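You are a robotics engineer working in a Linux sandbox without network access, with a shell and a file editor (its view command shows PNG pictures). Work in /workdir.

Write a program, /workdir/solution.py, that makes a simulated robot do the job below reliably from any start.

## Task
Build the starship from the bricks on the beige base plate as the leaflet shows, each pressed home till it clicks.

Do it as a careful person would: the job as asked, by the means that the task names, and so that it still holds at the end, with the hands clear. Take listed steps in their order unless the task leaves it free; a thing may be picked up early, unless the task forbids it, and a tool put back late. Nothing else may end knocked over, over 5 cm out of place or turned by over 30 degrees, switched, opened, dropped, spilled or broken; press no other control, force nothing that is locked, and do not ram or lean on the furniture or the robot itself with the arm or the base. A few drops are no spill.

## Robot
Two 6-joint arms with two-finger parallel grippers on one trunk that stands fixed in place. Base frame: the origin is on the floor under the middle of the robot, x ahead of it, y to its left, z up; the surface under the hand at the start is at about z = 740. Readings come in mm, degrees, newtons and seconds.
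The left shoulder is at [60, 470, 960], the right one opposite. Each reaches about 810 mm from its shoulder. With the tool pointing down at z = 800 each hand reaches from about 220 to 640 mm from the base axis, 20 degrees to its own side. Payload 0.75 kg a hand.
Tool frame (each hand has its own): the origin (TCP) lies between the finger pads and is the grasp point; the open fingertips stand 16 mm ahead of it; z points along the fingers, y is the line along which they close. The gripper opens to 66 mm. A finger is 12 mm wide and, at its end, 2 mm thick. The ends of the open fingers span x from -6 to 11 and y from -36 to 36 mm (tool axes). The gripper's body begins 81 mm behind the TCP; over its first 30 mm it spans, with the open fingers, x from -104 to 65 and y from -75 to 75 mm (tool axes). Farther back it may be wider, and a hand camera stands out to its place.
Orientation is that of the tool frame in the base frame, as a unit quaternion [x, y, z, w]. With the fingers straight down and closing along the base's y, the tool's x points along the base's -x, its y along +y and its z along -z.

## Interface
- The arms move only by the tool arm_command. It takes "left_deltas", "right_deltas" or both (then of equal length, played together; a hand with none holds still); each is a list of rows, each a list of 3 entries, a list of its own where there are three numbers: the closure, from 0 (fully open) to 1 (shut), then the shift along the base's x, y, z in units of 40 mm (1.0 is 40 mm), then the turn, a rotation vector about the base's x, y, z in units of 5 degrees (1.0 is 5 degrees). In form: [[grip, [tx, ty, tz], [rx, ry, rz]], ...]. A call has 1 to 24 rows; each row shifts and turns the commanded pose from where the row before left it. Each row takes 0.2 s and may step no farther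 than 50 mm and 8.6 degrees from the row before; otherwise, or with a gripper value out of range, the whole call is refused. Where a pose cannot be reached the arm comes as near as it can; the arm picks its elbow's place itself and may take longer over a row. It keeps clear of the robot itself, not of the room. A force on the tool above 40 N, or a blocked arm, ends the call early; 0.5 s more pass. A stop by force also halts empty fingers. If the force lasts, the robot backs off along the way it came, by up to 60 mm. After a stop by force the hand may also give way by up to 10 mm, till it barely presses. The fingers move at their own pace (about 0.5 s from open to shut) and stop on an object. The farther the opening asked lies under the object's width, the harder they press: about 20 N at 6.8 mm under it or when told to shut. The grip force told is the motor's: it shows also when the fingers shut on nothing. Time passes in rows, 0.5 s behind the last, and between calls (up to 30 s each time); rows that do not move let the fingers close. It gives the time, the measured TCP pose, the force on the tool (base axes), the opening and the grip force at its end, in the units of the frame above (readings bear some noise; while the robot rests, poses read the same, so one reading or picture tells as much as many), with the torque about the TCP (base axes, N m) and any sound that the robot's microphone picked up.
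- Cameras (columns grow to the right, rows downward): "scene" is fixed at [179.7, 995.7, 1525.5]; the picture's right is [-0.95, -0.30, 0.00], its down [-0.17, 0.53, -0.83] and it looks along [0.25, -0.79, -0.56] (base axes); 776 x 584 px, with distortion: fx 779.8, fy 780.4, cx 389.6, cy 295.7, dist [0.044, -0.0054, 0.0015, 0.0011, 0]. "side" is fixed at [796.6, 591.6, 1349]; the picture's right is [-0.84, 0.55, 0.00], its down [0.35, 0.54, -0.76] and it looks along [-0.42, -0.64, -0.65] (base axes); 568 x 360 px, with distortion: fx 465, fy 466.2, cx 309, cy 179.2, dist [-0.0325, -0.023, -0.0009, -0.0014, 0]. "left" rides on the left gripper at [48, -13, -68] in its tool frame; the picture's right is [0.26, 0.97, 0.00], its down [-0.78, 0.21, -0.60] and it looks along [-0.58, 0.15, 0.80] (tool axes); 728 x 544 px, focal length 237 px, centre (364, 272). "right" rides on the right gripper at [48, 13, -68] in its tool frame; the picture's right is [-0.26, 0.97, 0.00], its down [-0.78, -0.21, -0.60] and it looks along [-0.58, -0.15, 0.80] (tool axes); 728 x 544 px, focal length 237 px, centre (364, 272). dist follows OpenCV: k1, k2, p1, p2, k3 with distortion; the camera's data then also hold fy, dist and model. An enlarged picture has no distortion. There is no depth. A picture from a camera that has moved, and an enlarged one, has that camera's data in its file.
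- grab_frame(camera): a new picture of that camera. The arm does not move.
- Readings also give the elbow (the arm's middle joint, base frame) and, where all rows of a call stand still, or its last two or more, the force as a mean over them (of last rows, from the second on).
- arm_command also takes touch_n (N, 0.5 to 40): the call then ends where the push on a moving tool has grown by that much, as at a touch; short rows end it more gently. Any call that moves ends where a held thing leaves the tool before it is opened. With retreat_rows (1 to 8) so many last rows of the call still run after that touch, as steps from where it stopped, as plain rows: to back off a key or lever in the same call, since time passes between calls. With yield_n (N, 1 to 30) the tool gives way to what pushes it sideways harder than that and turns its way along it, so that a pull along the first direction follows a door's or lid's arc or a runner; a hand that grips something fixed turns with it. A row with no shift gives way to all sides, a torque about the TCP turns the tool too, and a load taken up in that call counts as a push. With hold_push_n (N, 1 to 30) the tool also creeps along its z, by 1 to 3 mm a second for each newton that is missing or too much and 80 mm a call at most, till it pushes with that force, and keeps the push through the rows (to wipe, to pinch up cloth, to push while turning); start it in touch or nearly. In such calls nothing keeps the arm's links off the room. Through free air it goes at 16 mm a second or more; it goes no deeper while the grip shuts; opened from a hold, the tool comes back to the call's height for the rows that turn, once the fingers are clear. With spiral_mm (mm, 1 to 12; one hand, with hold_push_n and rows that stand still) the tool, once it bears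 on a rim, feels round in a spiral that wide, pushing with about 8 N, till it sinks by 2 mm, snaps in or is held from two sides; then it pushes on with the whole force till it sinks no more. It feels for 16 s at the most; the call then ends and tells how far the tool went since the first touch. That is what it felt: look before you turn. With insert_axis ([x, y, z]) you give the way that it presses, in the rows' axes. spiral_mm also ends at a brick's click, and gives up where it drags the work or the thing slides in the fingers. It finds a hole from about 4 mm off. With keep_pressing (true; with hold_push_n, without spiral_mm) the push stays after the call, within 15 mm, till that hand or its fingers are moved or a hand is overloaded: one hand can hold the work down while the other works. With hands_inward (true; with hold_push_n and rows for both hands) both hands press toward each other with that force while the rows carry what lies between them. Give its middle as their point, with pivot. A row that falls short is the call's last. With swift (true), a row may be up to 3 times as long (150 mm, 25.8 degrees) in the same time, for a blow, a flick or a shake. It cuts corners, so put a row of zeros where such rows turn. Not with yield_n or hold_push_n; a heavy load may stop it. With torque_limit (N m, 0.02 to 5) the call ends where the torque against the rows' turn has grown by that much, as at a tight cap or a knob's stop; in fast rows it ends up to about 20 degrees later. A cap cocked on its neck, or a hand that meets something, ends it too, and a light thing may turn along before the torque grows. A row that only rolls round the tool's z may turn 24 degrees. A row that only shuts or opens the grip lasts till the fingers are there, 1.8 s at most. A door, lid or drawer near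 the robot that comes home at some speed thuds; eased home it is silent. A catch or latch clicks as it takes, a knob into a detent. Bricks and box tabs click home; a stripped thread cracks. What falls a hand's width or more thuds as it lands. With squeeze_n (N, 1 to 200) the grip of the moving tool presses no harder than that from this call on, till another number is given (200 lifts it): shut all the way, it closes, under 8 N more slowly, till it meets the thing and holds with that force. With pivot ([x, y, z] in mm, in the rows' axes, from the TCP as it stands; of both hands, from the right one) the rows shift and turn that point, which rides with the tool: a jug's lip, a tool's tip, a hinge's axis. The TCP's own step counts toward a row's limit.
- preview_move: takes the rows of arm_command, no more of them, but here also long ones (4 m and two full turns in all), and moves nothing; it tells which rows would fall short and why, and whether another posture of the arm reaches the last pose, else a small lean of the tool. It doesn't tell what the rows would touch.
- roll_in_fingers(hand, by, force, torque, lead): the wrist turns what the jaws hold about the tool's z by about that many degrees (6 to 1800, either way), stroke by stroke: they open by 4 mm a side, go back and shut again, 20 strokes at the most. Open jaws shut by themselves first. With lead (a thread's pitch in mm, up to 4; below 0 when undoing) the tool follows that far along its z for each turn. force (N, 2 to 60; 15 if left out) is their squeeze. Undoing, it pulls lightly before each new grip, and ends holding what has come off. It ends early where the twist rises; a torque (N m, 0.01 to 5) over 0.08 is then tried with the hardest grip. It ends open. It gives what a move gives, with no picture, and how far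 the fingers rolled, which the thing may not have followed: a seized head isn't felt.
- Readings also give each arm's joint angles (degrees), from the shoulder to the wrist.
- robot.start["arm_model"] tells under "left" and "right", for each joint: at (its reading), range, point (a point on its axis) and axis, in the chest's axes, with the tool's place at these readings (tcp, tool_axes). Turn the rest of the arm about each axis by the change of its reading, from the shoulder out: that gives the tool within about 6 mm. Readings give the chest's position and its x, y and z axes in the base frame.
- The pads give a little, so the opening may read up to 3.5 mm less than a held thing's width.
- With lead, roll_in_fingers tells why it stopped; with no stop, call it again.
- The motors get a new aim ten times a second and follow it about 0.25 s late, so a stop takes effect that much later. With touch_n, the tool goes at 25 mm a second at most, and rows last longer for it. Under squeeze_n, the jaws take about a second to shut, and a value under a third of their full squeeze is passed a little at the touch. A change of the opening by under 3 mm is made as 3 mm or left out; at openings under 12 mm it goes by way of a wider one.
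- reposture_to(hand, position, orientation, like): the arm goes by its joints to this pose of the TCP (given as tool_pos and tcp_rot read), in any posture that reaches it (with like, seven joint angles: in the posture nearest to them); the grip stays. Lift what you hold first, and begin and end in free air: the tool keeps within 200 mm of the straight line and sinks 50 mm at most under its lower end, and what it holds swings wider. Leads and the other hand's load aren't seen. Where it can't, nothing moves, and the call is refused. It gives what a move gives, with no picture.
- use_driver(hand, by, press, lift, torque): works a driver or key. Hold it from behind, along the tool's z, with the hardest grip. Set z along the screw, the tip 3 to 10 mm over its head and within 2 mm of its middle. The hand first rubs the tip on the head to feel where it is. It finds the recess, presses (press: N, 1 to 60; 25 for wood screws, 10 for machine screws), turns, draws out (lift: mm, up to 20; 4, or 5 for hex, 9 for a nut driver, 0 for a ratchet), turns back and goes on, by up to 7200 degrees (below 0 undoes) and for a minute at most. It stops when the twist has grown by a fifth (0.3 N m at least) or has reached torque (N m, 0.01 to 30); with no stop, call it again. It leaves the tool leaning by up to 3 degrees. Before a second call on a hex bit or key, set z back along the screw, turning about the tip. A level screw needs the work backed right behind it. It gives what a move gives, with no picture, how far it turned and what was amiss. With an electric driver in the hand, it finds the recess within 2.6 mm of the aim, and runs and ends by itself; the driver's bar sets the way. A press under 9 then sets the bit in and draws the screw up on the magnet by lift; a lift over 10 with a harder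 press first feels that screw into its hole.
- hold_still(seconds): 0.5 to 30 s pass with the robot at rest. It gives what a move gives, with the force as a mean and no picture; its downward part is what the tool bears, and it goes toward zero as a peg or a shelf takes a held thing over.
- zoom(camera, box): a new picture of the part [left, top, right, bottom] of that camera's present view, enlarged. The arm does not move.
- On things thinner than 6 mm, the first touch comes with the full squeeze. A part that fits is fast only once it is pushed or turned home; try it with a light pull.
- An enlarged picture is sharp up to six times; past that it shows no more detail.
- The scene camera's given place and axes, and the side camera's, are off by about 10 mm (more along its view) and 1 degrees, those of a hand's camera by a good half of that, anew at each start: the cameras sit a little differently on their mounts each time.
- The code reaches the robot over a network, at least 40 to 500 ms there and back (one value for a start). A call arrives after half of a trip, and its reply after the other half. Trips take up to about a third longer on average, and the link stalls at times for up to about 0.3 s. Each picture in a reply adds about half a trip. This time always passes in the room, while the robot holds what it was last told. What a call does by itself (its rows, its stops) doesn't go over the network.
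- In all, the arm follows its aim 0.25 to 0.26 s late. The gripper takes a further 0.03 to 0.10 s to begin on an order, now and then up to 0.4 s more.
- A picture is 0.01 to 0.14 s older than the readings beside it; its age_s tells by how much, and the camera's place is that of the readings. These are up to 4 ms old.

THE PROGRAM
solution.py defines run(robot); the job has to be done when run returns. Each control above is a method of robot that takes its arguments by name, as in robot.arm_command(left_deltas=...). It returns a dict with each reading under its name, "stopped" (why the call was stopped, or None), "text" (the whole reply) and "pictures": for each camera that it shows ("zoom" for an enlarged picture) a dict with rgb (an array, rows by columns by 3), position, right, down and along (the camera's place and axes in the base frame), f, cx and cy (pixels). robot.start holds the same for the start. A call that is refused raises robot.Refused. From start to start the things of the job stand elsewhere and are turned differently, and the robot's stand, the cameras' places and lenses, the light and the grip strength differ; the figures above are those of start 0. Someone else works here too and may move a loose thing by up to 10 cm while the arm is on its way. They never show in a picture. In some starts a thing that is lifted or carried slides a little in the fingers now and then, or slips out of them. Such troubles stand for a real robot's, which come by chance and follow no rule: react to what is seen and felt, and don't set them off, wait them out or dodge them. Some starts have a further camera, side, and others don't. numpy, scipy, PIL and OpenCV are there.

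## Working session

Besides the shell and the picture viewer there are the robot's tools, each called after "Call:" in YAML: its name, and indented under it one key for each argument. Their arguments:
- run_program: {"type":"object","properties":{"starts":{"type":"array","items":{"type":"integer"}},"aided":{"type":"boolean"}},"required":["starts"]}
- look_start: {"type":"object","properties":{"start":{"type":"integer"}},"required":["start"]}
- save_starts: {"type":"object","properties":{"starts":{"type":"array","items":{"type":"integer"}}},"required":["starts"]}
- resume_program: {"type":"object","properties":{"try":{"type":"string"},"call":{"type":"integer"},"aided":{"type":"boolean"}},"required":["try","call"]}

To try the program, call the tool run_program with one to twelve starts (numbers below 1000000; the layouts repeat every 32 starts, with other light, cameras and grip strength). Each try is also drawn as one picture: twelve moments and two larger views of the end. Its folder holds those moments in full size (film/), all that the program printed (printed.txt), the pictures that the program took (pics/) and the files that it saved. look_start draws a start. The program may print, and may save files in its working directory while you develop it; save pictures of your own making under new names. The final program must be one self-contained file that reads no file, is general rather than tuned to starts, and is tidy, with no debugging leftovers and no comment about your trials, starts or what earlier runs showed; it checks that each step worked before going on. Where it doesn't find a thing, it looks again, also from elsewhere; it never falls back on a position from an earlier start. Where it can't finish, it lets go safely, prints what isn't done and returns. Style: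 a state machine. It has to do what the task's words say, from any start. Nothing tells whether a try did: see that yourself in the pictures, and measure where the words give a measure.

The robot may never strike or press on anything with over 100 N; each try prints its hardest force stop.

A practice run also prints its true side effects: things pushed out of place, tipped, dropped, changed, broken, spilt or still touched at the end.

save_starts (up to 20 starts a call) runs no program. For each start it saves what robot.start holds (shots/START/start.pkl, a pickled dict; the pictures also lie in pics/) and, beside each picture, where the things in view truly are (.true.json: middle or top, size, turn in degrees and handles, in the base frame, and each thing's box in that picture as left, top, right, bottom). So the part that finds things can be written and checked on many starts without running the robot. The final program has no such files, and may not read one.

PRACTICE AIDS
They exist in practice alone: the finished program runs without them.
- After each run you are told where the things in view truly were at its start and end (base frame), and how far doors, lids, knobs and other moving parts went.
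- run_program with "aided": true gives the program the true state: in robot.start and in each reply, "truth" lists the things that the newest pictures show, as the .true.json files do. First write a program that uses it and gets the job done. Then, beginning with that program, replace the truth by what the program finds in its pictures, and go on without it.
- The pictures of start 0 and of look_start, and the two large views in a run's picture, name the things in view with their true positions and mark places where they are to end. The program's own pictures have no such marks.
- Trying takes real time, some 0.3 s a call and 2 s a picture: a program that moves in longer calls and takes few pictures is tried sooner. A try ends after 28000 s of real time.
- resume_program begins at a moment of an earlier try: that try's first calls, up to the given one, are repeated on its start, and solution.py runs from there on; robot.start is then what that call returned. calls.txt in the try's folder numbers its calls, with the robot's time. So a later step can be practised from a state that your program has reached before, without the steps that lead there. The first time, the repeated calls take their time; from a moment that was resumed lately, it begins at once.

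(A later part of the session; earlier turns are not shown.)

```bash
cd /workdir; cat src/a_base.py src/b_shapes.py src/c_picture.py
```

```text
import functools
import itertools
from collections import Counter
from dataclasses import dataclass, field

import cv2
import numpy as np
from scipy.optimize import least_squares
from scipy.spatial import ConvexHull
from scipy.spatial.transform import Rotation

# ---------------------------------------------------------------------------
# Poses (4 x 4 matrices, mm) and angles (degrees)
# ---------------------------------------------------------------------------

X, Y, Z = np.eye(3)


def unit(v):
    v = np.asarray(v, float)
    return v / np.maximum(np.linalg.norm(v, axis=-1, keepdims=True), 1e-9)


def dot(a, b):
    return (a * b).sum(-1)


def turn(vector):
    """Rotation matrix of a rotation vector in degrees."""
    return cv2.Rodrigues(np.radians(np.asarray(vector, float)))[0]


def turn_of(rotation):
    """Rotation vector, in degrees, of a rotation matrix."""
    return Rotation.from_matrix(rotation).as_rotvec(degrees=True)


def pose(rotation=None, place=(0, 0, 0)):
    result = np.eye(4)
    if rotation is not None:
        result[:3, :3] = rotation
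    result[:3, 3] = place
    return result


def inverse(p):
    return pose(p[:3, :3].T, -p[:3, :3].T @ p[:3, 3])


def apply(p, points):
    return np.asarray(points, float) @ p[:3, :3].T + p[:3, 3]


def nudged(p, step):
    """The pose shifted by step[:3] and turned about its own origin by step[3:], in the outer axes."""
    return pose(turn(step[3:]) @ p[:3, :3], p[:3, 3] + step[:3])


def shifted(p, shift):
    return pose(p[:3, :3], p[:3, 3] + shift)


def difference(a, b):
    """The step that nudges pose b onto pose a."""
    return np.r_[a[:3, 3] - b[:3, 3], turn_of(a[:3, :3] @ b[:3, :3].T)]


def heading_of(v):
    return np.degrees(np.arctan2(v[1], v[0]))


def angle_between(a, b):
    return np.degrees(np.arccos(np.clip(unit(a) @ unit(b), -1, 1)))


def wrap(angle):
    return (angle + 180) % 360 - 180


def turn_onto(a, b):
    """The smallest rotation that takes direction a to direction b."""
    axis = np.cross(a, b)
    if np.linalg.norm(axis) < 1e-9:
        axis = np.cross(a, X if abs(unit(a)[0]) < 0.9 else Y)
    return turn(unit(axis) * angle_between(a, b))


def tool_rotation(heading, tilt=0.0):
    """Fingers down and tilted toward the heading, closing across it."""
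    return turn(Z * heading) @ turn(-Y * tilt) @ np.diag([-1.0, 1.0, -1.0])


# ---------------------------------------------------------------------------
# Shapes: the edges that a camera can see of a brick, the plate or a finger
# ---------------------------------------------------------------------------

PITCH, HEIGHT, STUD_RADIUS, STUD_HEIGHT = 8.0, 9.6, 2.35, 1.7
PLATE_STUDS, PLATE_THICKNESS = 14, 3.2
WALL, LIP, PLAY = 1.55, 3.2, 0.1


class Solid:
    """A convex body with studs on top, and points along its edges."""

    def __init__(self, corners, studs=(), smooth=False, spacing=1.0):
        self.corners = np.array(corners, float)
        self.low, self.high = self.corners.min(0), self.corners.max(0)
        self.studs = np.array(studs, float).reshape(-1, 2)
        self.smooth = smooth
        hull = ConvexHull(self.corners)
        self.planes = np.unique(hull.equations.round(6), axis=0)
        self.rows = []
        for s, (simplex, around) in enumerate(zip(hull.simplices, hull.neighbors)):
            for k, other in enumerate(around):
                first, second = hull.equations[[s, other], :3]
                if other > s and first @ second < 0.97:
                    self.add_line(*self.corners[np.delete(simplex, k)], first, second, spacing)
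        top = self.high[2]
        for x, y in self.studs:
            self.add_circle((x, y, top + STUD_HEIGHT), STUD_RADIUS, Z)
            self.add_circle((x, y, top), STUD_RADIUS, Z, hollow=True)
        self.gather()

    def add_line(self, a, b, first, second, spacing=1.0, detail=False):
        a, b = np.array(a, float), np.array(b, float)
        length = np.linalg.norm(b - a)
        count = max(1, round(length / spacing))
        for t in (np.arange(count) + 0.5) / count:
            self.rows.append([*(a + t * (b - a)), *(b - a) / length, *first, *second, length / count, False, detail])

    def add_circle(self, middle, radius, facing, hollow=False, walled=True, count=12):
        for a in np.arange(count) * 2 * np.pi / count:
            out = np.array([np.cos(a), np.sin(a), 0])
            self.rows.append([*(middle + radius * out), -out[1], out[0], 0, *facing, *(out if walled else facing),
                              2 * np.pi * radius / count, hollow, True])

    def gather(self):
        rows = np.array(self.rows, float)
        self.points, self.tangents, self.first, self.second = (rows[:, k:k + 3] for k in (0, 3, 6, 9))
        self.lengths, self.hollow, self.detail = rows[:, 12], rows[:, 13] > 0, rows[:, 14] > 0

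    def hides(self, eye, points, margin=0.0):
        """Which of the points lie behind this body, seen from the eye (all in its own frame)."""
        normals, offsets = self.planes[:, :3], self.planes[:, 3] - margin
        at_point, at_eye = points @ normals.T + offsets + 0.05, normals @ eye + offsets + 0.05
        crossing = at_point / np.where(np.abs(at_point - at_eye) < 1e-9, 1e-9, at_point - at_eye)
        enter = np.where(at_point > at_eye, crossing, 0).max(1).clip(min=0)
        leave = np.where(at_point <= at_eye, crossing, 1).min(1).clip(max=1)
        return enter < leave

    def contains(self, point, margin=0.0):
        return (self.planes[:, :3] @ point + self.planes[:, 3]).max() < margin

    def studs_hide(self, eye, points):
        """Which of the points lie behind one of the studs."""
        hidden = np.zeros(len(points), bool)
        if not 0 < len(self.studs) <= 12:
            return hidden
        rays = eye - points
        rise = np.where(np.abs(rays[:, 2]) < 1e-6, 1e-6, rays[:, 2])
        for height in (0.5, 1.1, STUD_HEIGHT - 0.05):
            t = (self.high[2] + height - points[:, 2]) / rise
            spots = points[:, None, :2] + (t[:, None] * rays[:, :2])[:, None] - self.studs
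            hidden |= (t > 0) & ((spots ** 2).sum(2).min(1) < (STUD_RADIUS - 0.1) ** 2)
        return hidden

    def edges(self, eye):
        """Points, tangents, weights and 'is a detail' of the edges that face the eye (in the body's frame)."""
        rays = unit(eye - self.points)
        a, b = (self.first * rays).sum(1), (self.second * rays).sum(1)
        seen = np.where(self.hollow, np.minimum(a, b) > 0.15, np.maximum(a, b) > 0.03)
        seen[seen] = ~(self.hides(eye, self.points[seen]) | self.studs_hide(eye, self.points[seen]))
        far_rim_of_stud = self.detail & (b < 0) & (a > 0.3)
        weights = self.lengths * np.linalg.norm(np.cross(self.tangents, rays), axis=1)
        weights *= np.where(far_rim_of_stud, 0.4, 1.0)
        found = self.points[seen], self.tangents[seen], weights[seen], self.detail[seen]
        reach = np.linalg.norm(eye[:2])
        if not self.smooth or reach < 2 * self.high[0]:
            return found
        angles = np.arctan2(eye[1], eye[0]) + np.array([-1, 1]) * np.arccos(self.high[0] / reach)
        flanks = np.array([[self.high[0] * np.cos(t), self.high[0] * np.sin(t), z]
                           for t in angles for z in np.linspace(self.low[2] + 0.6, self.high[2] - 0.6, 8)])
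        extra = flanks, np.tile(Z, (16, 1)), np.full(16, 1.2 * reach / np.linalg.norm(eye)), np.zeros(16, bool)
        return tuple(np.concatenate(pair) for pair in zip(found, extra))


def box_corners(low, high):
    return np.array(list(itertools.product(*zip(low, high))), float)


def stud_grid(along, across):
    return [((i - (along - 1) / 2) * PITCH, (j - (across - 1) / 2) * PITCH)
            for i in range(along) for j in range(across)]


def complete(shape):
    """Adds the hull around a solid and its studs, and a sparse set of points on its edges."""
    top = shape.high[2] + STUD_HEIGHT
    caps = [(x + STUD_RADIUS * np.cos(a), y + STUD_RADIUS * np.sin(a), top)
            for x, y in shape.studs for a in np.arange(8) * np.pi / 4]
    hull = ConvexHull(np.vstack([shape.corners, caps]))
    shape.extremes, shape.outer = hull.points[hull.vertices], np.unique(hull.equations.round(6), axis=0)
    shape.outline = np.vstack([shape.extremes, shape.points[~shape.detail]])
    return shape


def brick_shape(name, length, form):
    """A brick two studs wide. Its origin is the middle of its body; a slope falls toward +x."""
    x, y, z = length * PITCH / 2 - PLAY, PITCH - PLAY, HEIGHT / 2
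    studs = stud_grid(length, 2)
    if form == "round":
        ring = np.arange(40) * np.pi / 20
        corners = [(y * np.cos(a), y * np.sin(a), h) for a in ring for h in (-z, z)]
    elif form == "slope":
        profile = [(-x, -z), (x, -z), (x, LIP - z), (PITCH - x - PLAY, z), (-x, z)]
        corners, studs = [(u, v, w) for u, w in profile for v in (-y, y)], studs[:2]
    else:
        corners = box_corners((-x, -y, -z), (x, y, z))
    shape = Solid(corners, studs, smooth=form == "round")
    if form == "round":
        shape.add_circle((0, 0, -z), y - WALL, -Z, walled=False, count=32)
    else:
        inner = np.array([(1, 1), (-1, 1), (-1, -1), (1, -1)]) * (x - WALL, y - WALL)
        for a, b in zip(inner, np.roll(inner, 1, axis=0)):
            shape.add_line((*a, -z), (*b, -z), -Z, -Z, detail=True)
    for (u, _), radius in itertools.product(stud_grid(length - 1, 1), (3.25, STUD_RADIUS)):
        shape.add_circle((u, 0, -z), radius, -Z, walled=False)
    shape.gather()
    shape.name, shape.form, shape.length = name, form, length
    shape.symmetry = 1 if form == "slope" else 4 if length == 2 else 2
    shape.middle = X * (1.0 - length) * (form == "slope")
    shape.mass_centre = shape.middle + Z * (0.5 if form == "slope" else 1.7)
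    return complete(shape)


SHAPES = {name: brick_shape(name, length, form) for name, length, form in (
    ("2x2", 2, "box"), ("2x3", 3, "box"), ("2x4", 4, "box"), ("2x6", 6, "box"),
    ("2x2 slope", 2, "slope"), ("2x3 slope", 3, "slope"), ("round", 2, "round"))}
PLATE_HALF = PLATE_STUDS * PITCH / 2 - PLAY
PLATE = complete(Solid(box_corners((-PLATE_HALF, -PLATE_HALF, -PLATE_THICKNESS), (PLATE_HALF, PLATE_HALF, 0)),
                       stud_grid(PLATE_STUDS, PLATE_STUDS)))

# ---------------------------------------------------------------------------
# Pictures, and fitting shapes to their edges
# ---------------------------------------------------------------------------


def sample(image, spots):
    """Values of the image at an array (..., 2) of pixel places; zero outside."""
    flat = np.float32(spots).reshape(-1, 2)
    rows = np.pad(flat, ((0, -len(flat) % 512 + 512), (0, 0))).reshape(-1, 512, 2)
    values = cv2.remap(image, rows, None, cv2.INTER_LINEAR, borderMode=cv2.BORDER_CONSTANT)
    return values.reshape(-1, *image.shape[2:])[:len(flat)].reshape(*spots.shape[:-1], *image.shape[2:])


def brightened(rgb):
    """The image with its dark tones spread out."""
    return np.float32(255 * (np.arange(256) / 255) ** 0.7)[rgb]


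class Picture:
    """An image with its pinhole camera; 'free' marks the pixels that show the scene."""

    def __init__(self, rgb, focal, centre, camera, free=None):
        self.rgb, self.focal, self.centre, self.camera = rgb, focal, np.array(centre, float), camera
        self.size = np.array(rgb.shape[1::-1])
        self.free = np.ones(rgb.shape[:2], np.uint8) if free is None else free
        self.gradients = []

    @property
    def eye(self):
        return self.camera[:3, 3]

    def unmasked(self):
        return self.masked(None)

    def masked(self, free):
        other = Picture(self.rgb, self.focal, self.centre, self.camera, free)
        other.gradients = self.gradients
        return other

    def without(self, bodies, margin):
        """The picture with convex bodies (their corners) masked out, and so many degrees around them."""
        return self.masked(self.free & ~self.covered(bodies, self.focal * np.radians(margin)))

    def covered(self, bodies, margin=0):
        """The pixels that convex bodies (their corners) cover, with a margin in pixels that may be negative."""
        mask = np.zeros_like(self.free)
        for corners in bodies:
            outline = cv2.convexHull(np.int32(self.project(corners).clip(-9999, 9999)))
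            cv2.fillConvexPoly(mask, outline, 1)
            cv2.polylines(mask, [outline], True, int(margin >= 0), int(2 * abs(margin)) + 1)
        return mask > 0

    def matrix(self):
        return np.array([[self.focal, 0, self.centre[0]], [0, self.focal, self.centre[1]], [0, 0, 1]])

    def project(self, points):
        local = apply(inverse(self.camera), points)
        return local[..., :2] / np.maximum(local[..., 2:], 1e-3) * self.focal + self.centre

    def ray(self, pixel):
        flat = (np.asarray(pixel, float) - self.centre) / self.focal
        return np.concatenate([flat, np.ones_like(flat[..., :1])], -1) @ self.camera[:3, :3].T

    def on_level(self, pixel, height):
        ray = self.ray(pixel)
        return self.eye + ray * (height - self.eye[2]) / ray[..., 2:]

    def shows(self, points):
        return sample(self.free, self.project(points)) > 0

    def scale_at(self, point):
        """Pixels per mm at a point."""
        return self.focal / max(apply(inverse(self.camera), point)[2], 1.0)

    def redrawn(self, camera, focal, centre, size, scale):
        """The view from the same eye with other axes and another lens; scale is new pixels per old pixel."""
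        new = Picture(np.zeros((size[1], size[0], 3), np.float32), focal, centre, camera)
        warp = new.matrix() @ camera[:3, :3].T @ self.camera[:3, :3] @ np.linalg.inv(self.matrix())
        source = np.float32(self.rgb)
        if scale < 0.9:
            source = cv2.GaussianBlur(source, (0, 0), 0.45 / scale)
        new.rgb = cv2.warpPerspective(source, warp, size, flags=cv2.INTER_CUBIC, borderMode=cv2.BORDER_REPLICATE)
        new.free = cv2.warpPerspective(self.free, warp, size, flags=cv2.INTER_NEAREST)
        return new

    def aimed(self, point, radius, scale):
        """A cut-out that looks straight at a point, so many mm around it, at so many pixels per mm."""
        rotation = turn_onto(self.camera[:3, 2], unit(point - self.eye)) @ self.camera[:3, :3]
        half = int(radius * scale)
        return self.redrawn(pose(rotation, self.eye), scale * np.linalg.norm(point - self.eye), (half, half),
                            (2 * half + 1, 2 * half + 1), scale / self.scale_at(point))

    def overhead(self, where, radius, scale):
        """A cut-out that looks straight down on the x-y plane of a pose, with y running up."""
        eye, half = apply(inverse(where), self.eye), int(radius * scale)
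        return self.redrawn(where @ pose(np.diag([1.0, -1, -1]), eye), scale * eye[2], half + scale * eye[:2] * (1, -1),
                            (2 * half + 1, 2 * half + 1), scale / self.scale_at(where[:3, 3]))

    def slopes(self):
        """The colour gradients along columns and rows, in units of the picture's grain."""
        if not self.gradients:
            smooth = cv2.GaussianBlur(np.float32(self.rgb), (0, 0), 1.0)
            slopes = [cv2.Sobel(smooth, cv2.CV_32F, *order, scale=1 / 8) for order in ((1, 0), (0, 1))]
            slopes = [g - cv2.GaussianBlur(np.clip(g, -1.5, 1.5), (0, 0), 4) for g in slopes]
            size = np.sqrt((slopes[0] ** 2 + slopes[1] ** 2).sum(2))[self.free > 0]
            grain = max(np.percentile(size, 35), 0.25) if size.size else 1.0
            self.gradients += [g / grain for g in slopes]
        return self.gradients

    def edge_strength(self, spots, normals):
        """How sharply the colour changes along the normals, and not across them. spots: (n, steps, 3, 2)."""
        gx, gy = (sample(g, spots).mean(2) for g in self.slopes())
        nx, ny = normals[:, 0, None, None], normals[:, 1, None, None]
        along, across = ((gx * nx + gy * ny) ** 2).sum(2), ((gy * nx - gx * ny) ** 2).sum(2)
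        return np.sqrt(np.maximum(along - 2 * across, 0))


def belief(strength):
    """From 0 (grain) to 1 (surely an edge)."""
    return strength ** 2 / (strength ** 2 + 9)


def visible_edges(picture, parts, where, blockers=(), details=True):
    """Edge points of a group of (solid, pose in the group) that the picture shows, in the group's frame."""
    eye = apply(inverse(where), picture.eye)
    others = [(s, inverse(p), 0.0) for s, p in parts] + [(s, inverse(p) @ where, m) for s, p, m in blockers]
    found = []
    for index, (solid, local) in enumerate(parts):
        points, tangents, weights, detail = solid.edges(apply(inverse(local), eye))
        points, tangents = apply(local, points), tangents @ local[:3, :3].T
        keep = picture.shows(apply(where, points)) & (details | ~detail)
        for k, (other, into, margin) in enumerate(others):
            if k != index and keep.any():
                keep[keep] = ~other.hides(apply(into, eye), apply(into, points[keep]), margin)
        found.append((points[keep], tangents[keep], weights[keep], detail[keep], np.full(keep.sum(), index)))
    return [np.concatenate(column) for column in zip(*found)]


def search_edges(picture, points, tangents, reach):
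    """For each point: its pixel, the edge's normal, and the offset and belief of the best edge within reach."""
    pixels = picture.project(points)
    along = unit(picture.project(points + 0.1 * tangents) - pixels)
    normals = np.c_[-along[:, 1], along[:, 0]]
    steps = np.arange(-np.ceil(reach) - 1, np.ceil(reach) + 2)
    spots = (pixels[:, None, None] + steps[None, :, None, None] * normals[:, None, None]
             + np.array([-1.5, 0, 1.5])[None, None, :, None] * along[:, None, None])
    strength = picture.edge_strength(spots, normals)
    before, here, after = strength[:, :-2], strength[:, 1:-1], strength[:, 2:]
    offsets = steps[1:-1] + (0.5 * (after - before) / np.maximum(2 * here - before - after, 1e-6)).clip(-0.5, 0.5)
    beliefs = belief(here) * (here >= before) * (here >= after)
    best = (beliefs * here ** 0.15 * np.exp(-(offsets / reach) ** 2)).argmax(1)
    rows = np.arange(len(points))
    return pixels, normals, offsets[rows, best], beliefs[rows, best]


def pixel_rates(picture, points, normals):
    """How far each point moves along its normal in the picture per mm of shift along the outer axes."""
    local = apply(inverse(picture.camera), points)
    rates = np.c_[normals, -(normals * local[:, :2]).sum(1) / local[:, 2]] * picture.focal / local[:, 2:]
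    return rates @ picture.camera[:3, :3].T


@dataclass
class Fit:
    pose: np.ndarray
    score: float = -1e9     # mm of edge found, less a toll for what is missing
    share: float = 0.0      # part of all edges that is found
    outline: float = 0.0    # the same for the bodies' own edges, without studs
    weakest: float = 0.0    # the same for those of the outline's edges that run in the worst direction
    by_part: dict = field(default_factory=dict)

    @property
    def sure(self):
        return self.share > 0.7 and self.weakest > 0.56


def rate_pose(picture, parts, where, blockers=(), slack=0.25):
    """How well the edges of the parts, at this pose, lie on edges in the picture."""
    points, tangents, weights, detail, owner = visible_edges(picture, parts, where, blockers)
    if len(points) < 8:
        return Fit(where)
    reach = max(1.2, slack * picture.scale_at(where[:3, 3]))
    _, normals, offsets, beliefs = search_edges(picture, apply(where, points), tangents @ where[:3, :3].T, 1.5 * reach)
    found = beliefs * np.exp(-0.5 * (offsets / reach) ** 2)

    def share(counted):
        return (weights * counted) @ found / max(weights @ counted, 1e-6)

    weakest = min(share(~detail * (normals @ (np.cos(a), np.sin(a))) ** 6) for a in np.arange(8) * np.pi / 8)
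    by_part = {k: (share(owner == k), weights @ (owner == k)) for k in np.unique(owner)}
    return Fit(where, weights @ (found - 0.5), share(owner >= 0), share(~detail), weakest, by_part)


def fit_pose(picture, parts, where, spread, reaches, blockers=(), prior=None, details=True):
    """Moves a group of solids till its edges lie on the picture's.

    spread: how far (mm, degrees; six numbers or a stiffness matrix) the pose may be from the prior.
    reaches: how far, in mm, edges are looked for in each round.
    """
    prior = where if prior is None else prior
    stiffness = np.diag(1 / np.square(spread)) if np.ndim(spread) == 1 else spread
    scale = picture.scale_at(where[:3, 3])
    for index, reach in enumerate(reaches):
        if index == 0 or len(parts) == 1:
            local, tangents, weights, _, _ = visible_edges(picture, parts, where, blockers, details)
        if len(local) < 8:
            return Fit(where)
        reach, points = max(1.5, reach * scale), apply(where, local)
        _, normals, offsets, beliefs = search_edges(picture, points, tangents @ where[:3, :3].T, reach)
        rates = pixel_rates(picture, points, normals)
        jacobian = np.c_[rates, np.radians(np.cross(points - where[:3, 3], rates))]
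        step, drift = np.zeros(6), difference(where, prior)
        for tolerance in reach * np.array([0.7, 0.4, 0.25, 0.2]):
            misfit = (offsets - jacobian @ step) / max(tolerance, 0.5)
            trust = weights * beliefs ** 2 / (1 + misfit ** 2) ** 2 / max(1.0, 0.4 * reach) ** 2
            step = np.linalg.solve(jacobian.T * trust @ jacobian + stiffness,
                                   jacobian.T @ (trust * offsets) - stiffness @ drift)
        where = nudged(where, step)
    return rate_pose(picture, parts, where, blockers)


class EdgeMaps:
    """A picture's edges, sorted by direction and widened, for trying many poses at once."""
    DIRECTIONS = 12

    def __init__(self, picture, widen, reach, toll=0.4):
        self.picture, self.reach = picture, reach
        gx, gy = picture.slopes()
        xx, xy, yy = (gx * gx).sum(2), (gx * gy).sum(2), (gy * gy).sum(2)
        maps = []
        for a in np.arange(self.DIRECTIONS) * np.pi / self.DIRECTIONS:
            along = xx * np.cos(a) ** 2 + 2 * xy * np.cos(a) * np.sin(a) + yy * np.sin(a) ** 2
            found = belief(np.sqrt(np.maximum(along - 5 * (xx + yy - along), 0))).astype(np.float32)
            if widen > 1:
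                found = cv2.dilate(found, np.ones((widen, widen), np.uint8))
            found = (cv2.GaussianBlur(found, (0, 0), 0.7) - toll) * picture.free
            maps.append(np.pad(found, reach))
        self.windows = np.lib.stride_tricks.sliding_window_view(np.array(maps), (2 * reach + 1,) * 2, axis=(1, 2))

    def scores(self, points, tangents, weights):
        """The score of these edge points for each shift of up to 'reach' pixels."""
        pixels = self.picture.project(points)
        along = self.picture.project(points + 0.1 * tangents) - pixels
        direction = np.round(np.arctan2(along[:, 0], -along[:, 1]) / np.pi * self.DIRECTIONS).astype(int)
        pixels = np.round(pixels).astype(int)
        inside = ((pixels >= 0) & (pixels < self.picture.size)).all(1)
        windows = self.windows[direction[inside] % self.DIRECTIONS, pixels[inside, 1], pixels[inside, 0]]
        return np.tensordot(np.float32(weights[inside]), windows, 1)

    def best_shift(self, points, tangents, weights):
        scores = self.scores(points, tangents, weights)
        row, column = np.unravel_index(scores.argmax(), scores.shape)
        return scores[row, column], np.array([column, row]) - self.reach
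```

```bash
cd /workdir; cat src/d_arm.py src/e_finding.py
```

```text
# ---------------------------------------------------------------------------
# The arms
# ---------------------------------------------------------------------------

FULL_OPENING = 66.0
TIP = 16.0                  # the fingers end this far ahead of the TCP
TIP_X = (-2.17, 7.82)       # and span this part of the tool's x
TIPS = np.array([sum(TIP_X) / 2, 0, TIP])
MAX_STRETCH = 590.0         # from shoulder to wrist
STIFFNESS = np.array([1.6, 4.6, 4.0, 0.6, 1.5, 0.5])        # of each joint, N m a degree
JITTER = np.array([0.09, 0.17, 0.22, 0.13, 0.22, 0.2])      # degrees by which a joint that moves misses
DRIFT = np.array([0.03, 0.02, 0.1, 0.07, 0.15, 0.1])        # and by which one that should stand moves


def finger_corners(opening, side, length=38.0):
    """The wedge at the end of one finger, in the tool frame: four corners at the tip, then four farther back."""
    return np.array([(x, side * (opening / 2 + y), TIP - back)
                     for back in (0.0, length)
                     for x in (TIP_X[0] - 0.358 * back, TIP_X[1] + 0.195 * back)
                     for y in (0.099 * back, 1.61 + 0.45 * back)])


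def finger_outline(opening, side):
    """A finger with those of its edges that the hand camera sees."""
    corners = finger_corners(opening, side)
    finger = Solid(corners)
    finger.rows = []
    for a, b, part in ((0, 2, 1.0), (2, 3, 1.0), (0, 4, 1.0), (3, 7, 1.0), (2, 6, 0.6)):
        finger.add_line(corners[a], corners[a] + part * (corners[b] - corners[a]), X, X)
    finger.gather()
    return finger


def hand_points():
    """Points on the underside of the shut hand, in the tool frame, and which way each moves as it opens."""
    rows = []
    for side, back in itertools.product((-1, 1), (0, 2, 4, 6.5, 9, 12, 16, 21, 27, 34, 42, 52, 65, 80)):
        corners = finger_corners(0.0, side, back)[4:]
        rows += [(*point, side) for point in np.linspace(corners[:2], corners[2:], 5).reshape(-1, 3)]
    body = itertools.product(np.linspace(-104, 65, 7), np.linspace(-75, 75, 7), [-81])
    camera = itertools.product([66], np.linspace(-38, 38, 7), [-55])
    spur = itertools.product([-135], np.linspace(-30, 30, 5), [-100, -140])
    rows += [(*point, 0) for point in (*body, *camera, *spur)]
    return np.array(rows)[:, :3], np.array(rows)[:, 3]


HAND, HAND_OPENS = hand_points()


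def excess(value, free, limit):
    """A cost that is 0 up to 'free', grows to 1 at the limit, and is endless beyond it."""
    share = np.maximum((value - free) / (limit - free), 0)
    return np.where(share > 1, np.inf, share ** 2)


class Dropped(Exception):
    """The fingers have lost what they held."""


class Chain:
    """The kinematics of one arm."""
    MOVING = [0, 1, 3, 4, 5, 6]

    def __init__(self, start, side):
        model, chest = start["arm_model"][side], pose(np.transpose(start["chest axes"]), start["chest position"])
        self.rest, self.range = (np.array(model[key])[self.MOVING] for key in ("at", "range"))
        self.points = apply(chest, model["point"])[self.MOVING]
        self.axes = unit(np.array(model["axis"])[self.MOVING] @ chest[:3, :3].T)
        self.home = chest @ pose(Rotation.from_matrix(np.transpose(model["tool_axes"])).as_matrix(), model["tcp"])
        self.shoulder = self.points[1]
        self.wrist = apply(inverse(self.home), self.points[4])
        self.upper, self.fore = np.linalg.norm(self.points[[2, 4]] - self.points[[1, 2]], axis=1)
        self.home_bends = self.bends(self.home)[0]
        self.senses = np.sign([self.bends(self.tool(self.rest + step))[0] - self.home_bends for step in np.eye(6)]).diagonal()

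    def forward(self, joints):
        """The tool's pose, and its step (mm, degrees) for a degree of each joint."""
        moved, axes, points = np.eye(4), [], []
        for axis, point, angle in zip(self.axes, self.points, joints - self.rest):
            axes.append(moved[:3, :3] @ axis)
            points.append(apply(moved, point))
            rotation = turn(axis * angle)
            moved = moved @ pose(rotation, point - rotation @ point)
        tool = moved @ self.home
        return tool, np.c_[np.radians(np.cross(axes, tool[:3, 3] - points)), axes].T

    def tool(self, joints):
        return self.forward(joints)[0]

    def solve(self, target, seed=None):
        """Joint angles for a pose of the tool."""
        joints = self.joints_of(self.bends(target)[0]) if seed is None else np.array(seed, float)
        for _ in range(30):
            tool, rates = self.forward(joints)
            error = difference(target, tool)
            if np.abs(error).max() < 1e-3:
                break
            step = np.linalg.solve(rates.T @ rates + 1e-4 * np.eye(6), rates.T @ error)
            joints += step * min(1.0, 15 / np.abs(step).max())
        return joints

    def joints_of(self, bends):
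        return self.rest + self.senses * (bends - self.home_bends)

    def bends(self, tools):
        """For poses of the tool: the six angles of the arm's posture, and the distance from shoulder to wrist."""
        reach = tools[..., :3, :3] @ self.wrist + tools[..., :3, 3] - self.shoulder
        stretch, out, left = np.linalg.norm(reach, axis=-1), unit(reach), unit(np.cross(Z, reach))
        at_shoulder, at_wrist = (np.arccos(((a * a + stretch ** 2 - b * b) / (2 * a * stretch)).clip(-1, 0.99))
                                 for a, b in ((self.upper, self.fore), (self.fore, self.upper)))
        forearm = np.cos(at_wrist)[..., None] * out - np.sin(at_wrist)[..., None] * np.cross(out, left)
        hinge = unit(np.cross(forearm, tools[..., :3, 2]))
        angles = (np.arctan2(out[..., 1], out[..., 0]), np.arcsin(out[..., 2]) + at_shoulder, at_shoulder + at_wrist,
                  np.arctan2(dot(hinge, np.cross(forearm, left)), dot(hinge, left)),
                  np.arccos(dot(forearm, tools[..., :3, 2]).clip(-1, 1)),
                  np.arctan2(dot(hinge, tools[..., :3, 0]), dot(hinge, tools[..., :3, 1])))
        return np.degrees(np.stack(angles, -1)), stretch

    def strain(self, tools):
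        """For poses of the tool: how awkward each is for the arm; endless where it is out of reach."""
        angles, stretch = self.bends(tools)
        twist, bend, roll = np.abs(np.moveaxis(angles[..., 3:], -1, 0))
        beyond = (np.abs(self.joints_of(angles) - self.range.mean(1)) - np.ptp(self.range, axis=1) / 2).max(-1)
        return (2.5 * excess(stretch, 550, MAX_STRETCH) + 4 * excess(-stretch, -330, -190) + 4 * excess(beyond, -20, -6)
                + 4 * excess(twist, 25, 105) + 4 * excess(-bend, -35, -15) + 3 * excess(roll, 30, 150))

    def bearing(self, point):
        return heading_of(point[:2] - self.shoulder[:2])


class Slack:
    """How far each joint trails its aim: a sag, and a band of friction to either side of it."""
    PRIOR = np.array([[0, -1.1, -0.6, 0, 0, 0], [0.1, 0.85, 0.35, 0.15, 0.2, 0.15]]).T

    def __init__(self):
        self.state = self.PRIOR.copy()
        self.spread = np.array([np.diag([s * s, 0.1 * s * s]) for s in self.state[:, 1]])

    def lead(self, directions):
        return self.state[:, 0] + self.state[:, 1] * directions

    def learn(self, directions, trail, travel):
        """Takes in how far the joints trail after they were asked to go in these directions."""
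        self.spread[:, 0, 0] += self.PRIOR[:, 1] ** 2 * min(0.002 + 0.003 * travel, 0.2)
        for k in np.flatnonzero(directions):
            row = np.array([1.0, directions[k]])
            gain = self.spread[k] @ row / (row @ self.spread[k] @ row + JITTER[k] ** 2)
            self.state[k] += gain * np.clip(trail[k] - row @ self.state[k], -0.7, 0.7)
            self.spread[k] -= np.outer(gain, row @ self.spread[k])
        self.state[:, 1] = self.state[:, 1].clip(0.3 * self.PRIOR[:, 1], 2 * self.PRIOR[:, 1])


def camera_pose(data):
    axes = np.transpose([data["right"], data["down"], data["along"]])
    return pose(Rotation.from_matrix(axes).as_matrix(), data["position"])


class Arm:
    """One arm with its hand and camera. Poses are true ones: the readings, corrected by the calibration."""

    def __init__(self, robot, side):
        self.robot, self.side = robot, side
        self.sign = 1 if side == "left" else -1
        self.chain, self.slack = Chain(robot.start, side), Slack()
        self.offsets, self.grip, self.clicks, self.loaded = np.zeros(6), 0.0, 0, False
        self.note(robot.start)
        self.aim = self.joints.copy()
        lens = robot.start["pictures"][side]
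        self.told_mount = inverse(self.chain.tool(self.joints)) @ camera_pose(lens)
        self.mount = self.told_mount.copy()
        self.lens = Picture(lens["rgb"], lens["f"], (lens["cx"], lens["cy"]), None)

    def note(self, reply):
        """Takes over the readings of a reply."""
        self.reply = reply
        joints = np.array(self.reading("joint angles"))[Chain.MOVING]
        tool, rates = self.chain.forward(joints)
        told = pose(Rotation.from_quat(self.reading("tcp_rot")).as_matrix(), self.reading("tool_pos"))
        self.joints = joints + np.linalg.solve(rates.T @ rates + np.eye(6), rates.T @ difference(told, tool))
        self.opening = self.reading("grip_width")
        self.clicks += "click" in str(reply.get("heard"))

    def reading(self, name):
        return self.reply[f"{self.side}_{name}"]

    @property
    def tool(self):
        return self.chain.tool(self.joints + self.offsets)

    def joints_for(self, target, seed=None):
        return self.chain.solve(target, None if seed is None else seed + self.offsets) - self.offsets

    def set_opening(self, opening):
        self.grip = float(np.clip(1 - opening / FULL_OPENING, 0, 1))

    def send(self, steps, **options):
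        """Plays steps (mm, degrees) as rows. Tells whether all of them ran."""
        rows = [[self.grip, (step[:3] / 40).tolist(), (step[3:] / 5).tolist()] for step in np.array(steps, float)]
        for first in range(0, len(rows), 24):
            self.note(self.robot.arm_command(**{f"{self.side}_deltas": rows[first:first + 24]}, **options))
            if self.reply["stopped"]:
                self.aim = self.joints + self.slack.lead(0)
            if self.loaded and self.opening < 5:
                self.loaded = False
                raise Dropped
            if self.reply["stopped"]:
                return False
        return True

    def play(self, aims, pause=0, **options):
        """Leads the joints' aims through these angles, one row each."""
        tools = [self.chain.tool(aim) for aim in (self.aim, *aims)]
        steps = []
        for a, b in zip(tools, tools[1:]):
            step = difference(b, a)
            count = int(max(np.linalg.norm(step[:3]) / 48, np.linalg.norm(step[3:]) / 8.4)) + 1
            steps += [step / count] * count
        self.aim = aims[-1]
        return self.send(steps + [np.zeros(6)] * pause, **options)

    def follow(self, path, learn=True, pause=2, **options):
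        """Takes the joints along a path, with each aim leading by its joint's slack."""
        start = self.joints
        directions = np.sign(np.diff([start, *path], axis=0).round(2))
        done = self.play(path + self.slack.lead(directions), pause, **options)
        if done and learn:
            self.slack.learn(directions[-1], self.aim - self.joints, np.abs(self.joints - start)[1:5].sum())
        return done

    def glide(self, target, **options):
        return self.glide_through([target], **options)

    def glide_through(self, targets, stride=20.0, **options):
        """Goes straight from one target to the next."""
        path = [self.joints]
        for start, target in zip([self.tool, *targets], targets):
            step = difference(target, start)
            count = int(max(np.linalg.norm(step[:3]) / stride, np.linalg.norm(step[3:]) / 6)) + 1
            for k in range(1, count + 1):
                path.append(self.joints_for(nudged(start, step * k / count), path[-1]))
        return self.follow(np.array(path[1:]), **options)

    def travel(self, target, ceiling, load=(), clearance=20.0):
        """Goes to the target up and over what lies between; ceiling gives the height of that at some places."""
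        start, last = self.tool, self.joints_for(target)
        step = difference(target, start)
        count = int(max(np.linalg.norm(step[:3]) / (28 if self.loaded else 40), np.abs(last - self.joints).max() / 7)) + 2
        points, path = np.vstack([HAND, *load]), []
        heights = np.linspace(*(apply(end, TIPS)[2] for end in (start, target)), count + 1)
        for joints, height in zip(np.linspace(self.joints, last, count + 1), heights):
            tool = self.chain.tool(joints + self.offsets)
            at = apply(tool, points)
            lift = max(height - apply(tool, TIPS)[2], (ceiling(at) + clearance - at[:, 2]).max())
            path.append(self.joints_for(shifted(tool, Z * lift), joints))
        return self.follow(np.array([path[0], *path, path[-1], last]))

    def rates_at(self, point):
        """The step of a point of the tool (given in the tool frame) for a degree of each joint."""
        tool, rates = self.chain.forward(self.joints + self.offsets)
        rates[:3] += np.radians(np.cross(rates[3:].T, tool[:3, :3] @ point)).T
        return rates

    def miss(self, target, point):
        """The step that is left for that point to the target."""
        return difference(target @ pose(None, point), self.tool @ pose(None, point))

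    def trim(self, target, point, tolerances, **options):
        """One small correction, by those joints whose move gains more than their jitter costs."""
        rates, error = self.rates_at(point) / np.c_[tolerances], self.miss(target, point) / tolerances
        best = np.inf, None
        for chosen in itertools.product((False, True), repeat=6):
            used = rates * chosen
            change = np.linalg.solve(used.T @ used + 0.05 * np.eye(6), used.T @ error)
            cost = np.square(error - used @ change).sum() + np.square(rates * np.where(chosen, JITTER, DRIFT)).sum()
            if any(chosen) and cost < best[0]:
                best = cost, change
        return self.follow(np.array([self.joints + best[1]]), pause=1, **options)

    def settle(self, target, point, tolerances, rounds=8, **options):
        """Corrects the pose till the point is within the tolerances (mm and degrees, base axes)."""
        for _ in range(rounds):
            if np.linalg.norm(self.miss(target, point) / tolerances) < 1:
                return True
            if not self.trim(target, point, tolerances, **options):
                break
        return np.linalg.norm(self.miss(target, point) / tolerances) < 1

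    def loading(self, force, point):
        """By how much the aims have to lead for a point of the tool to bear down with that force (N)."""
        return -force * np.degrees(self.rates_at(point)[2]) / 1000 / STIFFNESS

    def push(self, force, point, rows=1, pause=2):
        """Bears down with the point on what it touches."""
< truncated lines 295-311 >
...n.tool(self.aim) @ pose(None, point), [self.aim]
        for share in (0.6, 1, 0, -1, -0.6, 0.2, 0, 0):
            step = np.r_[0, 0, 0, share * swing + rest]
            aims.append(self.chain.solve(nudged(start, step) @ pose(None, -point), aims[-1]))
        return self.play(np.array(aims[1:]))

    def swing(self, target):
        """Goes to the target by the joints, through free air."""
        joints = self.joints_for(target)
        aim = joints + self.slack.lead(np.sign(joints - self.joints))
        self.slack.learn(np.zeros(6), None, np.abs(joints - self.joints)[1:5].sum())
        tool = self.chain.tool(aim)
        try:
            self.note(self.robot.reposture_to(
                hand=self.side, position=tool[:3, 3].tolist(),
                orientation=Rotation.from_matrix(tool[:3, :3]).as_quat().tolist(), like=np.insert(aim, 2, 0.0).tolist()))
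            self.aim = aim
        except self.robot.Refused:
            self.glide(target)

    def move_fingers(self, opening, **options):
        self.set_opening(opening)
        return self.send([np.zeros(6)] * 2, **options)

    def look(self, points):
        """An enlarged picture of the part of the hand camera's view that holds the points."""
        self.lens.camera = self.tool @ self.mount
        size = self.lens.size
        pixels = self.lens.project(points).clip(0, size)
        part = np.clip((np.ptp(pixels, axis=0) / size).max(), 1 / 6, 1)
        corner = np.clip((pixels.min(0) + pixels.max(0) - part * size) / 2, 0, size * (1 - part))
        return self.zoom([*corner, *(corner + part * size)])

    def zoom(self, box):
        reply = self.robot.zoom(camera=self.side, box=[int(b) for b in box])
        data = reply["pictures"]["zoom"]
        self.note({**self.reply, "heard": None, **reply})
        picture = Picture(brightened(data["rgb"]), data["f"], (data["cx"] - 0.5, data["cy"] - 0.5), self.tool @ self.mount)
        return picture.without([apply(self.tool, finger_corners(self.opening, side, 65.0)) for side in (-1, 1)], 0.5)

    def fingers(self, margin=0.5):
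        """The fingers, as things that block the view."""
        return [(Solid(finger_corners(self.opening, side, 45.0), spacing=99), self.tool, margin) for side in (-1, 1)]

    def calibrate_camera(self):
        """Finds the camera's true place on the hand from a picture of the fingers. Tells whether it did."""
        self.move_fingers(48.0)
        picture = self.look(apply(self.tool, box_corners((-15, -42, -8), (25, 42, 30))))
        picture = Picture(picture.rgb, picture.focal, picture.centre, self.told_mount)
        parts = [(finger_outline(self.opening, side), np.eye(4)) for side in (-1, 1)]
        points, tangents, weights, _, _ = visible_edges(picture, parts, np.eye(4))
        near_tip = points[:, 2] > 0
        maps, guesses = EdgeMaps(picture, 5, 150), []
        middle, sight = np.array([3.0, 0, 10]), unit([3.0, 0, 10] - picture.eye)
        for depth in np.arange(-21, 22, 3.0):
            score, shift = maps.best_shift(points[near_tip] + depth * sight, tangents[near_tip], weights[near_tip])
            sideways = picture.camera[:3, :2] @ shift / picture.scale_at(middle + depth * sight)
            guesses.append((score, pose(None, depth * sight + sideways)))
        guesses.sort(key=lambda guess: -guess[0])
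        fit = max((fit_pose(picture, parts, guess, [8] * 3 + [0.6] * 3, [2.5, 2, 1.5, 1, 0.7, 0.5, 0.4],
                            prior=np.eye(4)) for _, guess in guesses[:4]), key=lambda fit: fit.score)
        if fit.share > 0.7:
            self.mount = inverse(fit.pose) @ self.told_mount
        return fit.share > 0.7

# ---------------------------------------------------------------------------
# Finding the plate and the bricks
# ---------------------------------------------------------------------------

TABLE_Z, BOARD_Z = 740.0, 749.0
PLATE_Z = BOARD_Z + PLATE_THICKNESS
PLATE_CORNERS = box_corners((-62, -62, 0), (62, 62, 10))


def levelled(plate):
    return pose(turn(Z * heading_of(plate[:3, 0])), (*plate[:2, 3], PLATE_Z))


def from_above(picture, low, high, height, scale):
    """A map of the part of a level plane between two corners; columns run along x and rows along y."""
    size = tuple(int(n) for n in np.subtract(high, low) * scale)
    eye = np.r_[low, height - 1000.0]
    flat = Picture(np.zeros((size[1], size[0], 3), np.float32), 1000.0 * scale, (0, 0), pose(None, eye))
    grid = flat.on_level(np.dstack(np.meshgrid(np.arange(size[0]), np.arange(size[1]))), height)
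    pixels = np.float32(picture.project(grid))
    flat.rgb = cv2.remap(np.float32(picture.rgb), pixels, None, cv2.INTER_LINEAR, borderMode=cv2.BORDER_REPLICATE)
    flat.free = cv2.remap(picture.free, pixels, None, cv2.INTER_NEAREST)
    return flat


def disc(diameter):
    return cv2.getStructuringElement(cv2.MORPH_ELLIPSE, (int(diameter) | 1,) * 2)


def is_green(rgb):
    return (rgb[..., 1] > 1.12 * rgb[..., 0] + 3) & (rgb[..., 1] > rgb[..., 2])


def spot_plate(picture):
    """The plate's rough pose, as the large bright patch on the green board; None if there is none."""
    flat = from_above(picture, (200, -500), (800, 500), PLATE_Z, 1.0)
    smooth = cv2.GaussianBlur(flat.rgb, (0, 0), 1.5)
    red, green, blue = cv2.split(smooth)
    board = cv2.morphologyEx(flat.free & is_green(smooth), cv2.MORPH_OPEN, disc(9))
    if not board.any():
        return None
    within = cv2.fillConvexPoly(np.zeros_like(board), cv2.convexHull(cv2.findNonZero(board)), 1)
    patch = within & flat.free & np.uint8((red > 0.9 * green) & (red > 1.1 * blue) & (red > 90))
    patch = cv2.morphologyEx(cv2.morphologyEx(patch, cv2.MORPH_CLOSE, disc(5)), cv2.MORPH_OPEN, disc(35))
    outlines = cv2.findContours(patch, cv2.RETR_EXTERNAL, cv2.CHAIN_APPROX_NONE)[0]
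    for outline in sorted(outlines, key=lambda o: abs(cv2.contourArea(o) - 4 * PLATE_HALF ** 2))[:1]:
        middle, sides, angle = cv2.minAreaRect(outline)
        if 80 < min(sides) and max(sides) < 150:
            return pose(turn(Z * angle), flat.on_level(middle, PLATE_Z))
    return None


def swung(view, where, shift):
    """The pose swung about the eye, so that it moves by so many pixels in the view."""
    rotation = turn_onto(view.ray(view.centre), view.ray(view.centre + shift))
    return pose(rotation, view.eye - rotation @ view.eye) @ where


def track_plate(picture, parts, guess, swing=7.5):
    """Finds the plate by the grid of its studs, after it has slid by less than half a stud."""
    scale = 2.5
    view = picture.overhead(guess, 68, scale)
    maps = EdgeMaps(view, 1, int(PITCH / 2 * scale) + 1, toll=0.15)
    points, tangents, weights, detail, owner = visible_edges(view.unmasked(), parts, guess)
    points, tangents, weights = (column[detail & (owner == 0)] for column in (points, tangents, weights))
    grids = []
    for yaw in np.arange(-swing, swing + 0.1, 1.5):
        turned = guess @ pose(turn(Z * yaw))
        score, shift = maps.best_shift(apply(turned, points), tangents @ turned[:3, :3].T, weights)
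        grids.append((score, guess @ pose(turn(Z * yaw), (shift[0] / scale, -shift[1] / scale, 0))))
    grids.sort(key=lambda grid: -grid[0])
    best = Fit(guess)
    for _, where in grids[:3]:
        fit = fit_pose(picture, parts, where, [2] * 3 + [1.5] * 3, [1.0, 0.8, 0.8, 0.6, 0.4])
        best = max(best, fit, key=lambda fit: fit.share)
        if best.share > 0.75:
            break
    return best


def count_studs(picture, parts, fit, guess, doubt=0.03):
    """Moves a fit by whole studs to where the plate's edges, and the guess, agree best with it."""
    fits = {(0, 0): fit}

    def worth(move):
        if move not in fits:
            fits[move] = rate_pose(picture, parts, fit.pose @ pose(None, (PITCH * move[0], PITCH * move[1], 0)))
        return fits[move].score - doubt * np.square(difference(fits[move].pose, guess)[:2]).sum()

    move = (0, 0)
    for _ in range(5):
        move = max([(move[0] + a, move[1] + b) for a, b in ((0, 0), (1, 0), (-1, 0), (0, 1), (0, -1))], key=worth)
    return fit_pose(picture, parts, fits[move].pose, [2] * 3 + [1.5] * 3, [0.6, 0.4])


def search_plate(picture, parts, guess, reach):
    """Finds the plate by its outline, within so many mm and about a third as many degrees of a guess."""
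    scale = min(1.6, 70 / reach)
    view = picture.aimed(guess[:3, 3], 85 + reach, scale)
    maps, found = EdgeMaps(view, 3, int(reach * scale)), []
    for yaw, lift in itertools.product(np.arange(-int(reach / 8), int(reach / 8) + 1) * 2.5, (-0.3, 0, 0.3)):
        where = nudged(guess, np.r_[lift * reach * unit(view.eye - guess[:3, 3]), 0, 0, yaw])
        points, tangents, weights, _, _ = visible_edges(view.unmasked(), parts, where, details=False)
        score, shift = maps.best_shift(apply(where, points), tangents @ where[:3, :3].T, weights)
        found.append((score, swung(view, where, shift)))
    best, loose = Fit(guess), [20] * 3 + [4] * 3
    for _, where in sorted(found, key=lambda entry: -entry[0])[:3]:
        where = fit_pose(picture, parts, where, loose, [4, 2.5, 1.5], details=False).pose
        fit = fit_pose(picture, parts, where, loose, [2.5, 1.5, 1.0, 0.6, 0.4])
        if fit.share < 0.7:
            fit = max(fit, track_plate(picture, parts, where, 3.0), key=lambda f: f.score)
        best = max(best, count_studs(picture, parts, fit, where), key=lambda f: f.score)
        if best.share > 0.6 and best.outline > 0.7:
            break
    return best


def resting_downs(shape):
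    """The directions, in a brick's frame, that point down when it rests on a level surface; upright first."""
    if shape.form == "slope":
        return [-Z, Y, -Y, -X, unit((HEIGHT - LIP + STUD_HEIGHT, 0, (shape.length - 1) * PITCH + 1.5))]
    return [-Z, Z, Y] + [X] * (shape.length > 2)


def nearest_down(shape, down):
    """The way of resting that is nearest to a direction in the brick's frame."""
    downs = [d * sign for d in resting_downs(shape) for sign in ([1] if shape.form == "slope" else [1, -1])]
    if shape.form == "round":
        downs.append(unit(down * (1, 1, 0)))
    elif shape.symmetry == 4:
        downs += [X, -X]
    return max(downs, key=lambda d: d @ down)


def roll_out(shape, downs):
    """What points down, in its own frame, once a brick that is let go with these pointing down has come to rest."""
    spokes = shape.extremes - shape.mass_centre
    for _ in range(45):
        lowest = spokes[(downs @ spokes.T).argmax(-1)]
        downs = unit(downs - 0.05 * unit(lowest - downs * dot(lowest, downs)[..., None]))
    return downs


def rotations_of(shape, downs, leans=(np.eye(3),), step=10):
    for down, lean in itertools.product(downs, leans):
        full = 360 // shape.symmetry if abs(down[2]) > 0.999 else 360
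        for yaw in range(0, full, step):
            yield lean @ turn(Z * yaw) @ turn_onto(down, -Z)


class Matcher:
    """Tries shapes in many attitudes on the part of a picture around a spot."""
    LEANS = [turn(turn(Z * direction) @ X * angle) for angle, step in ((17, 45), (33, 30)) for direction in range(0, 360, step)]

    def __init__(self, picture, spot, reach, others):
        """others: the bricks, as (shape, pose), that are known already."""
        scale = min(2.2, picture.scale_at(spot), 36 / reach)
        self.others = [(s, where, 0.0) for s, where in others if np.linalg.norm(where[:3, 3] - spot) < 50 + reach]
        beside = [apply(where, s.corners) for s, where, _ in self.others
                  if np.linalg.norm(where[:2, 3] - spot[:2]) > s.high[0] + 2]
        self.spot, self.view = spot, picture.aimed(spot, 30 + reach, scale).without(beside, 0.0)
        self.maps = EdgeMaps(self.view, 2, int(reach * scale))
        self.fine = picture.aimed(spot, 32 + reach, min(7.0, picture.scale_at(spot)))
        self.waiting, self.fits = {}, {}

    def offer(self, shape, rotations):
        for rotation in rotations:
            where = pose(rotation, self.spot)
            points, tangents, weights, _ = shape.edges(apply(inverse(where), self.view.eye))
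            score, shift = self.maps.best_shift(apply(where, points), tangents @ rotation.T, weights)
            self.waiting.setdefault(shape, []).append((score, swung(self.view, where, shift)))

    def refine(self, shape, where, reaches=(1.8, 1.2, 0.8, 0.5, 0.4)):
        fit = fit_pose(self.fine, [(shape, np.eye(4))], where, [6] * 3 + [8] * 3, reaches, self.others)
        if any(other.contains(apply(inverse(at), fit.pose[:3, 3]), 1.0) or shape.contains(apply(inverse(fit.pose), at[:3, 3]), 1.0)
               for other, at, _ in self.others):
            fit = Fit(where)
        self.fits[shape] = max(self.fits.get(shape, fit), fit, key=lambda f: f.score)

    def take_offers(self, shape, count):
        offers = sorted(self.waiting[shape], key=lambda offer: -offer[0])
        self.waiting[shape] = offers[count:]
        for _, where in offers[:count]:
            self.refine(shape, where)

    def leader(self):
        return max(self.fits, key=lambda shape: self.fits[shape].score)

    def search(self, leaning):
        """Tries all bricks lying flat; if need be then the given ones leaning, first upright and then any way up."""
        for shapes, downs, leans, keep in ((SHAPES.values(), slice(None), [np.eye(3)], 4),
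                                           (leaning, slice(1), self.LEANS, 8), (leaning, slice(1, None), self.LEANS, 12)):
            for shape in shapes:
                self.offer(shape, rotations_of(shape, resting_downs(shape)[downs], leans, 10 if keep < 12 else 15))
                self.take_offers(shape, keep)
            shape = self.leader()
            self.take_offers(shape, 4 if self.fits[shape].sure else 16)
            self.refine(shape, self.fits[shape].pose, (1.2, 0.8, 0.8, 0.5, 0.4))
            fit = self.fits[shape]
            if fit.sure or fit.share < 0.3 or not leaning:
                break
        return shape, fit


def calibrate_joints(arms, views, plate):
    """Sets the arms' joint offsets so that all views (arm, joints, plate as seen) agree on one level plate.

    Returns the plate's pose and each view's misfit in mm.
    """
    def plate_of(values):
        return pose(turn(Z * values[-1]), (*values[-3:-1], PLATE_Z))

    def misfits(values):
        rows = []
        for arm, joints, seen in views:
            offsets = values[6 * arms.index(arm):][:6]
            rows.append(difference(arm.chain.tool(joints + offsets) @ arm.mount @ seen, plate_of(values)))
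        return np.array(rows) * [1, 1, 1, 3, 3, 3]

    start = np.r_[np.ravel([arm.offsets for arm in arms]), plate[:2, 3], heading_of(plate[:3, 0])]
    values = least_squares(lambda v: np.r_[misfits(v).ravel(), v[:-3] / 2.5], start, loss="soft_l1", f_scale=2.0).x
    for k, arm in enumerate(arms):
        arm.offsets = values[6 * k:6 * k + 6]
    return plate_of(values), np.linalg.norm(misfits(values), axis=1)
```

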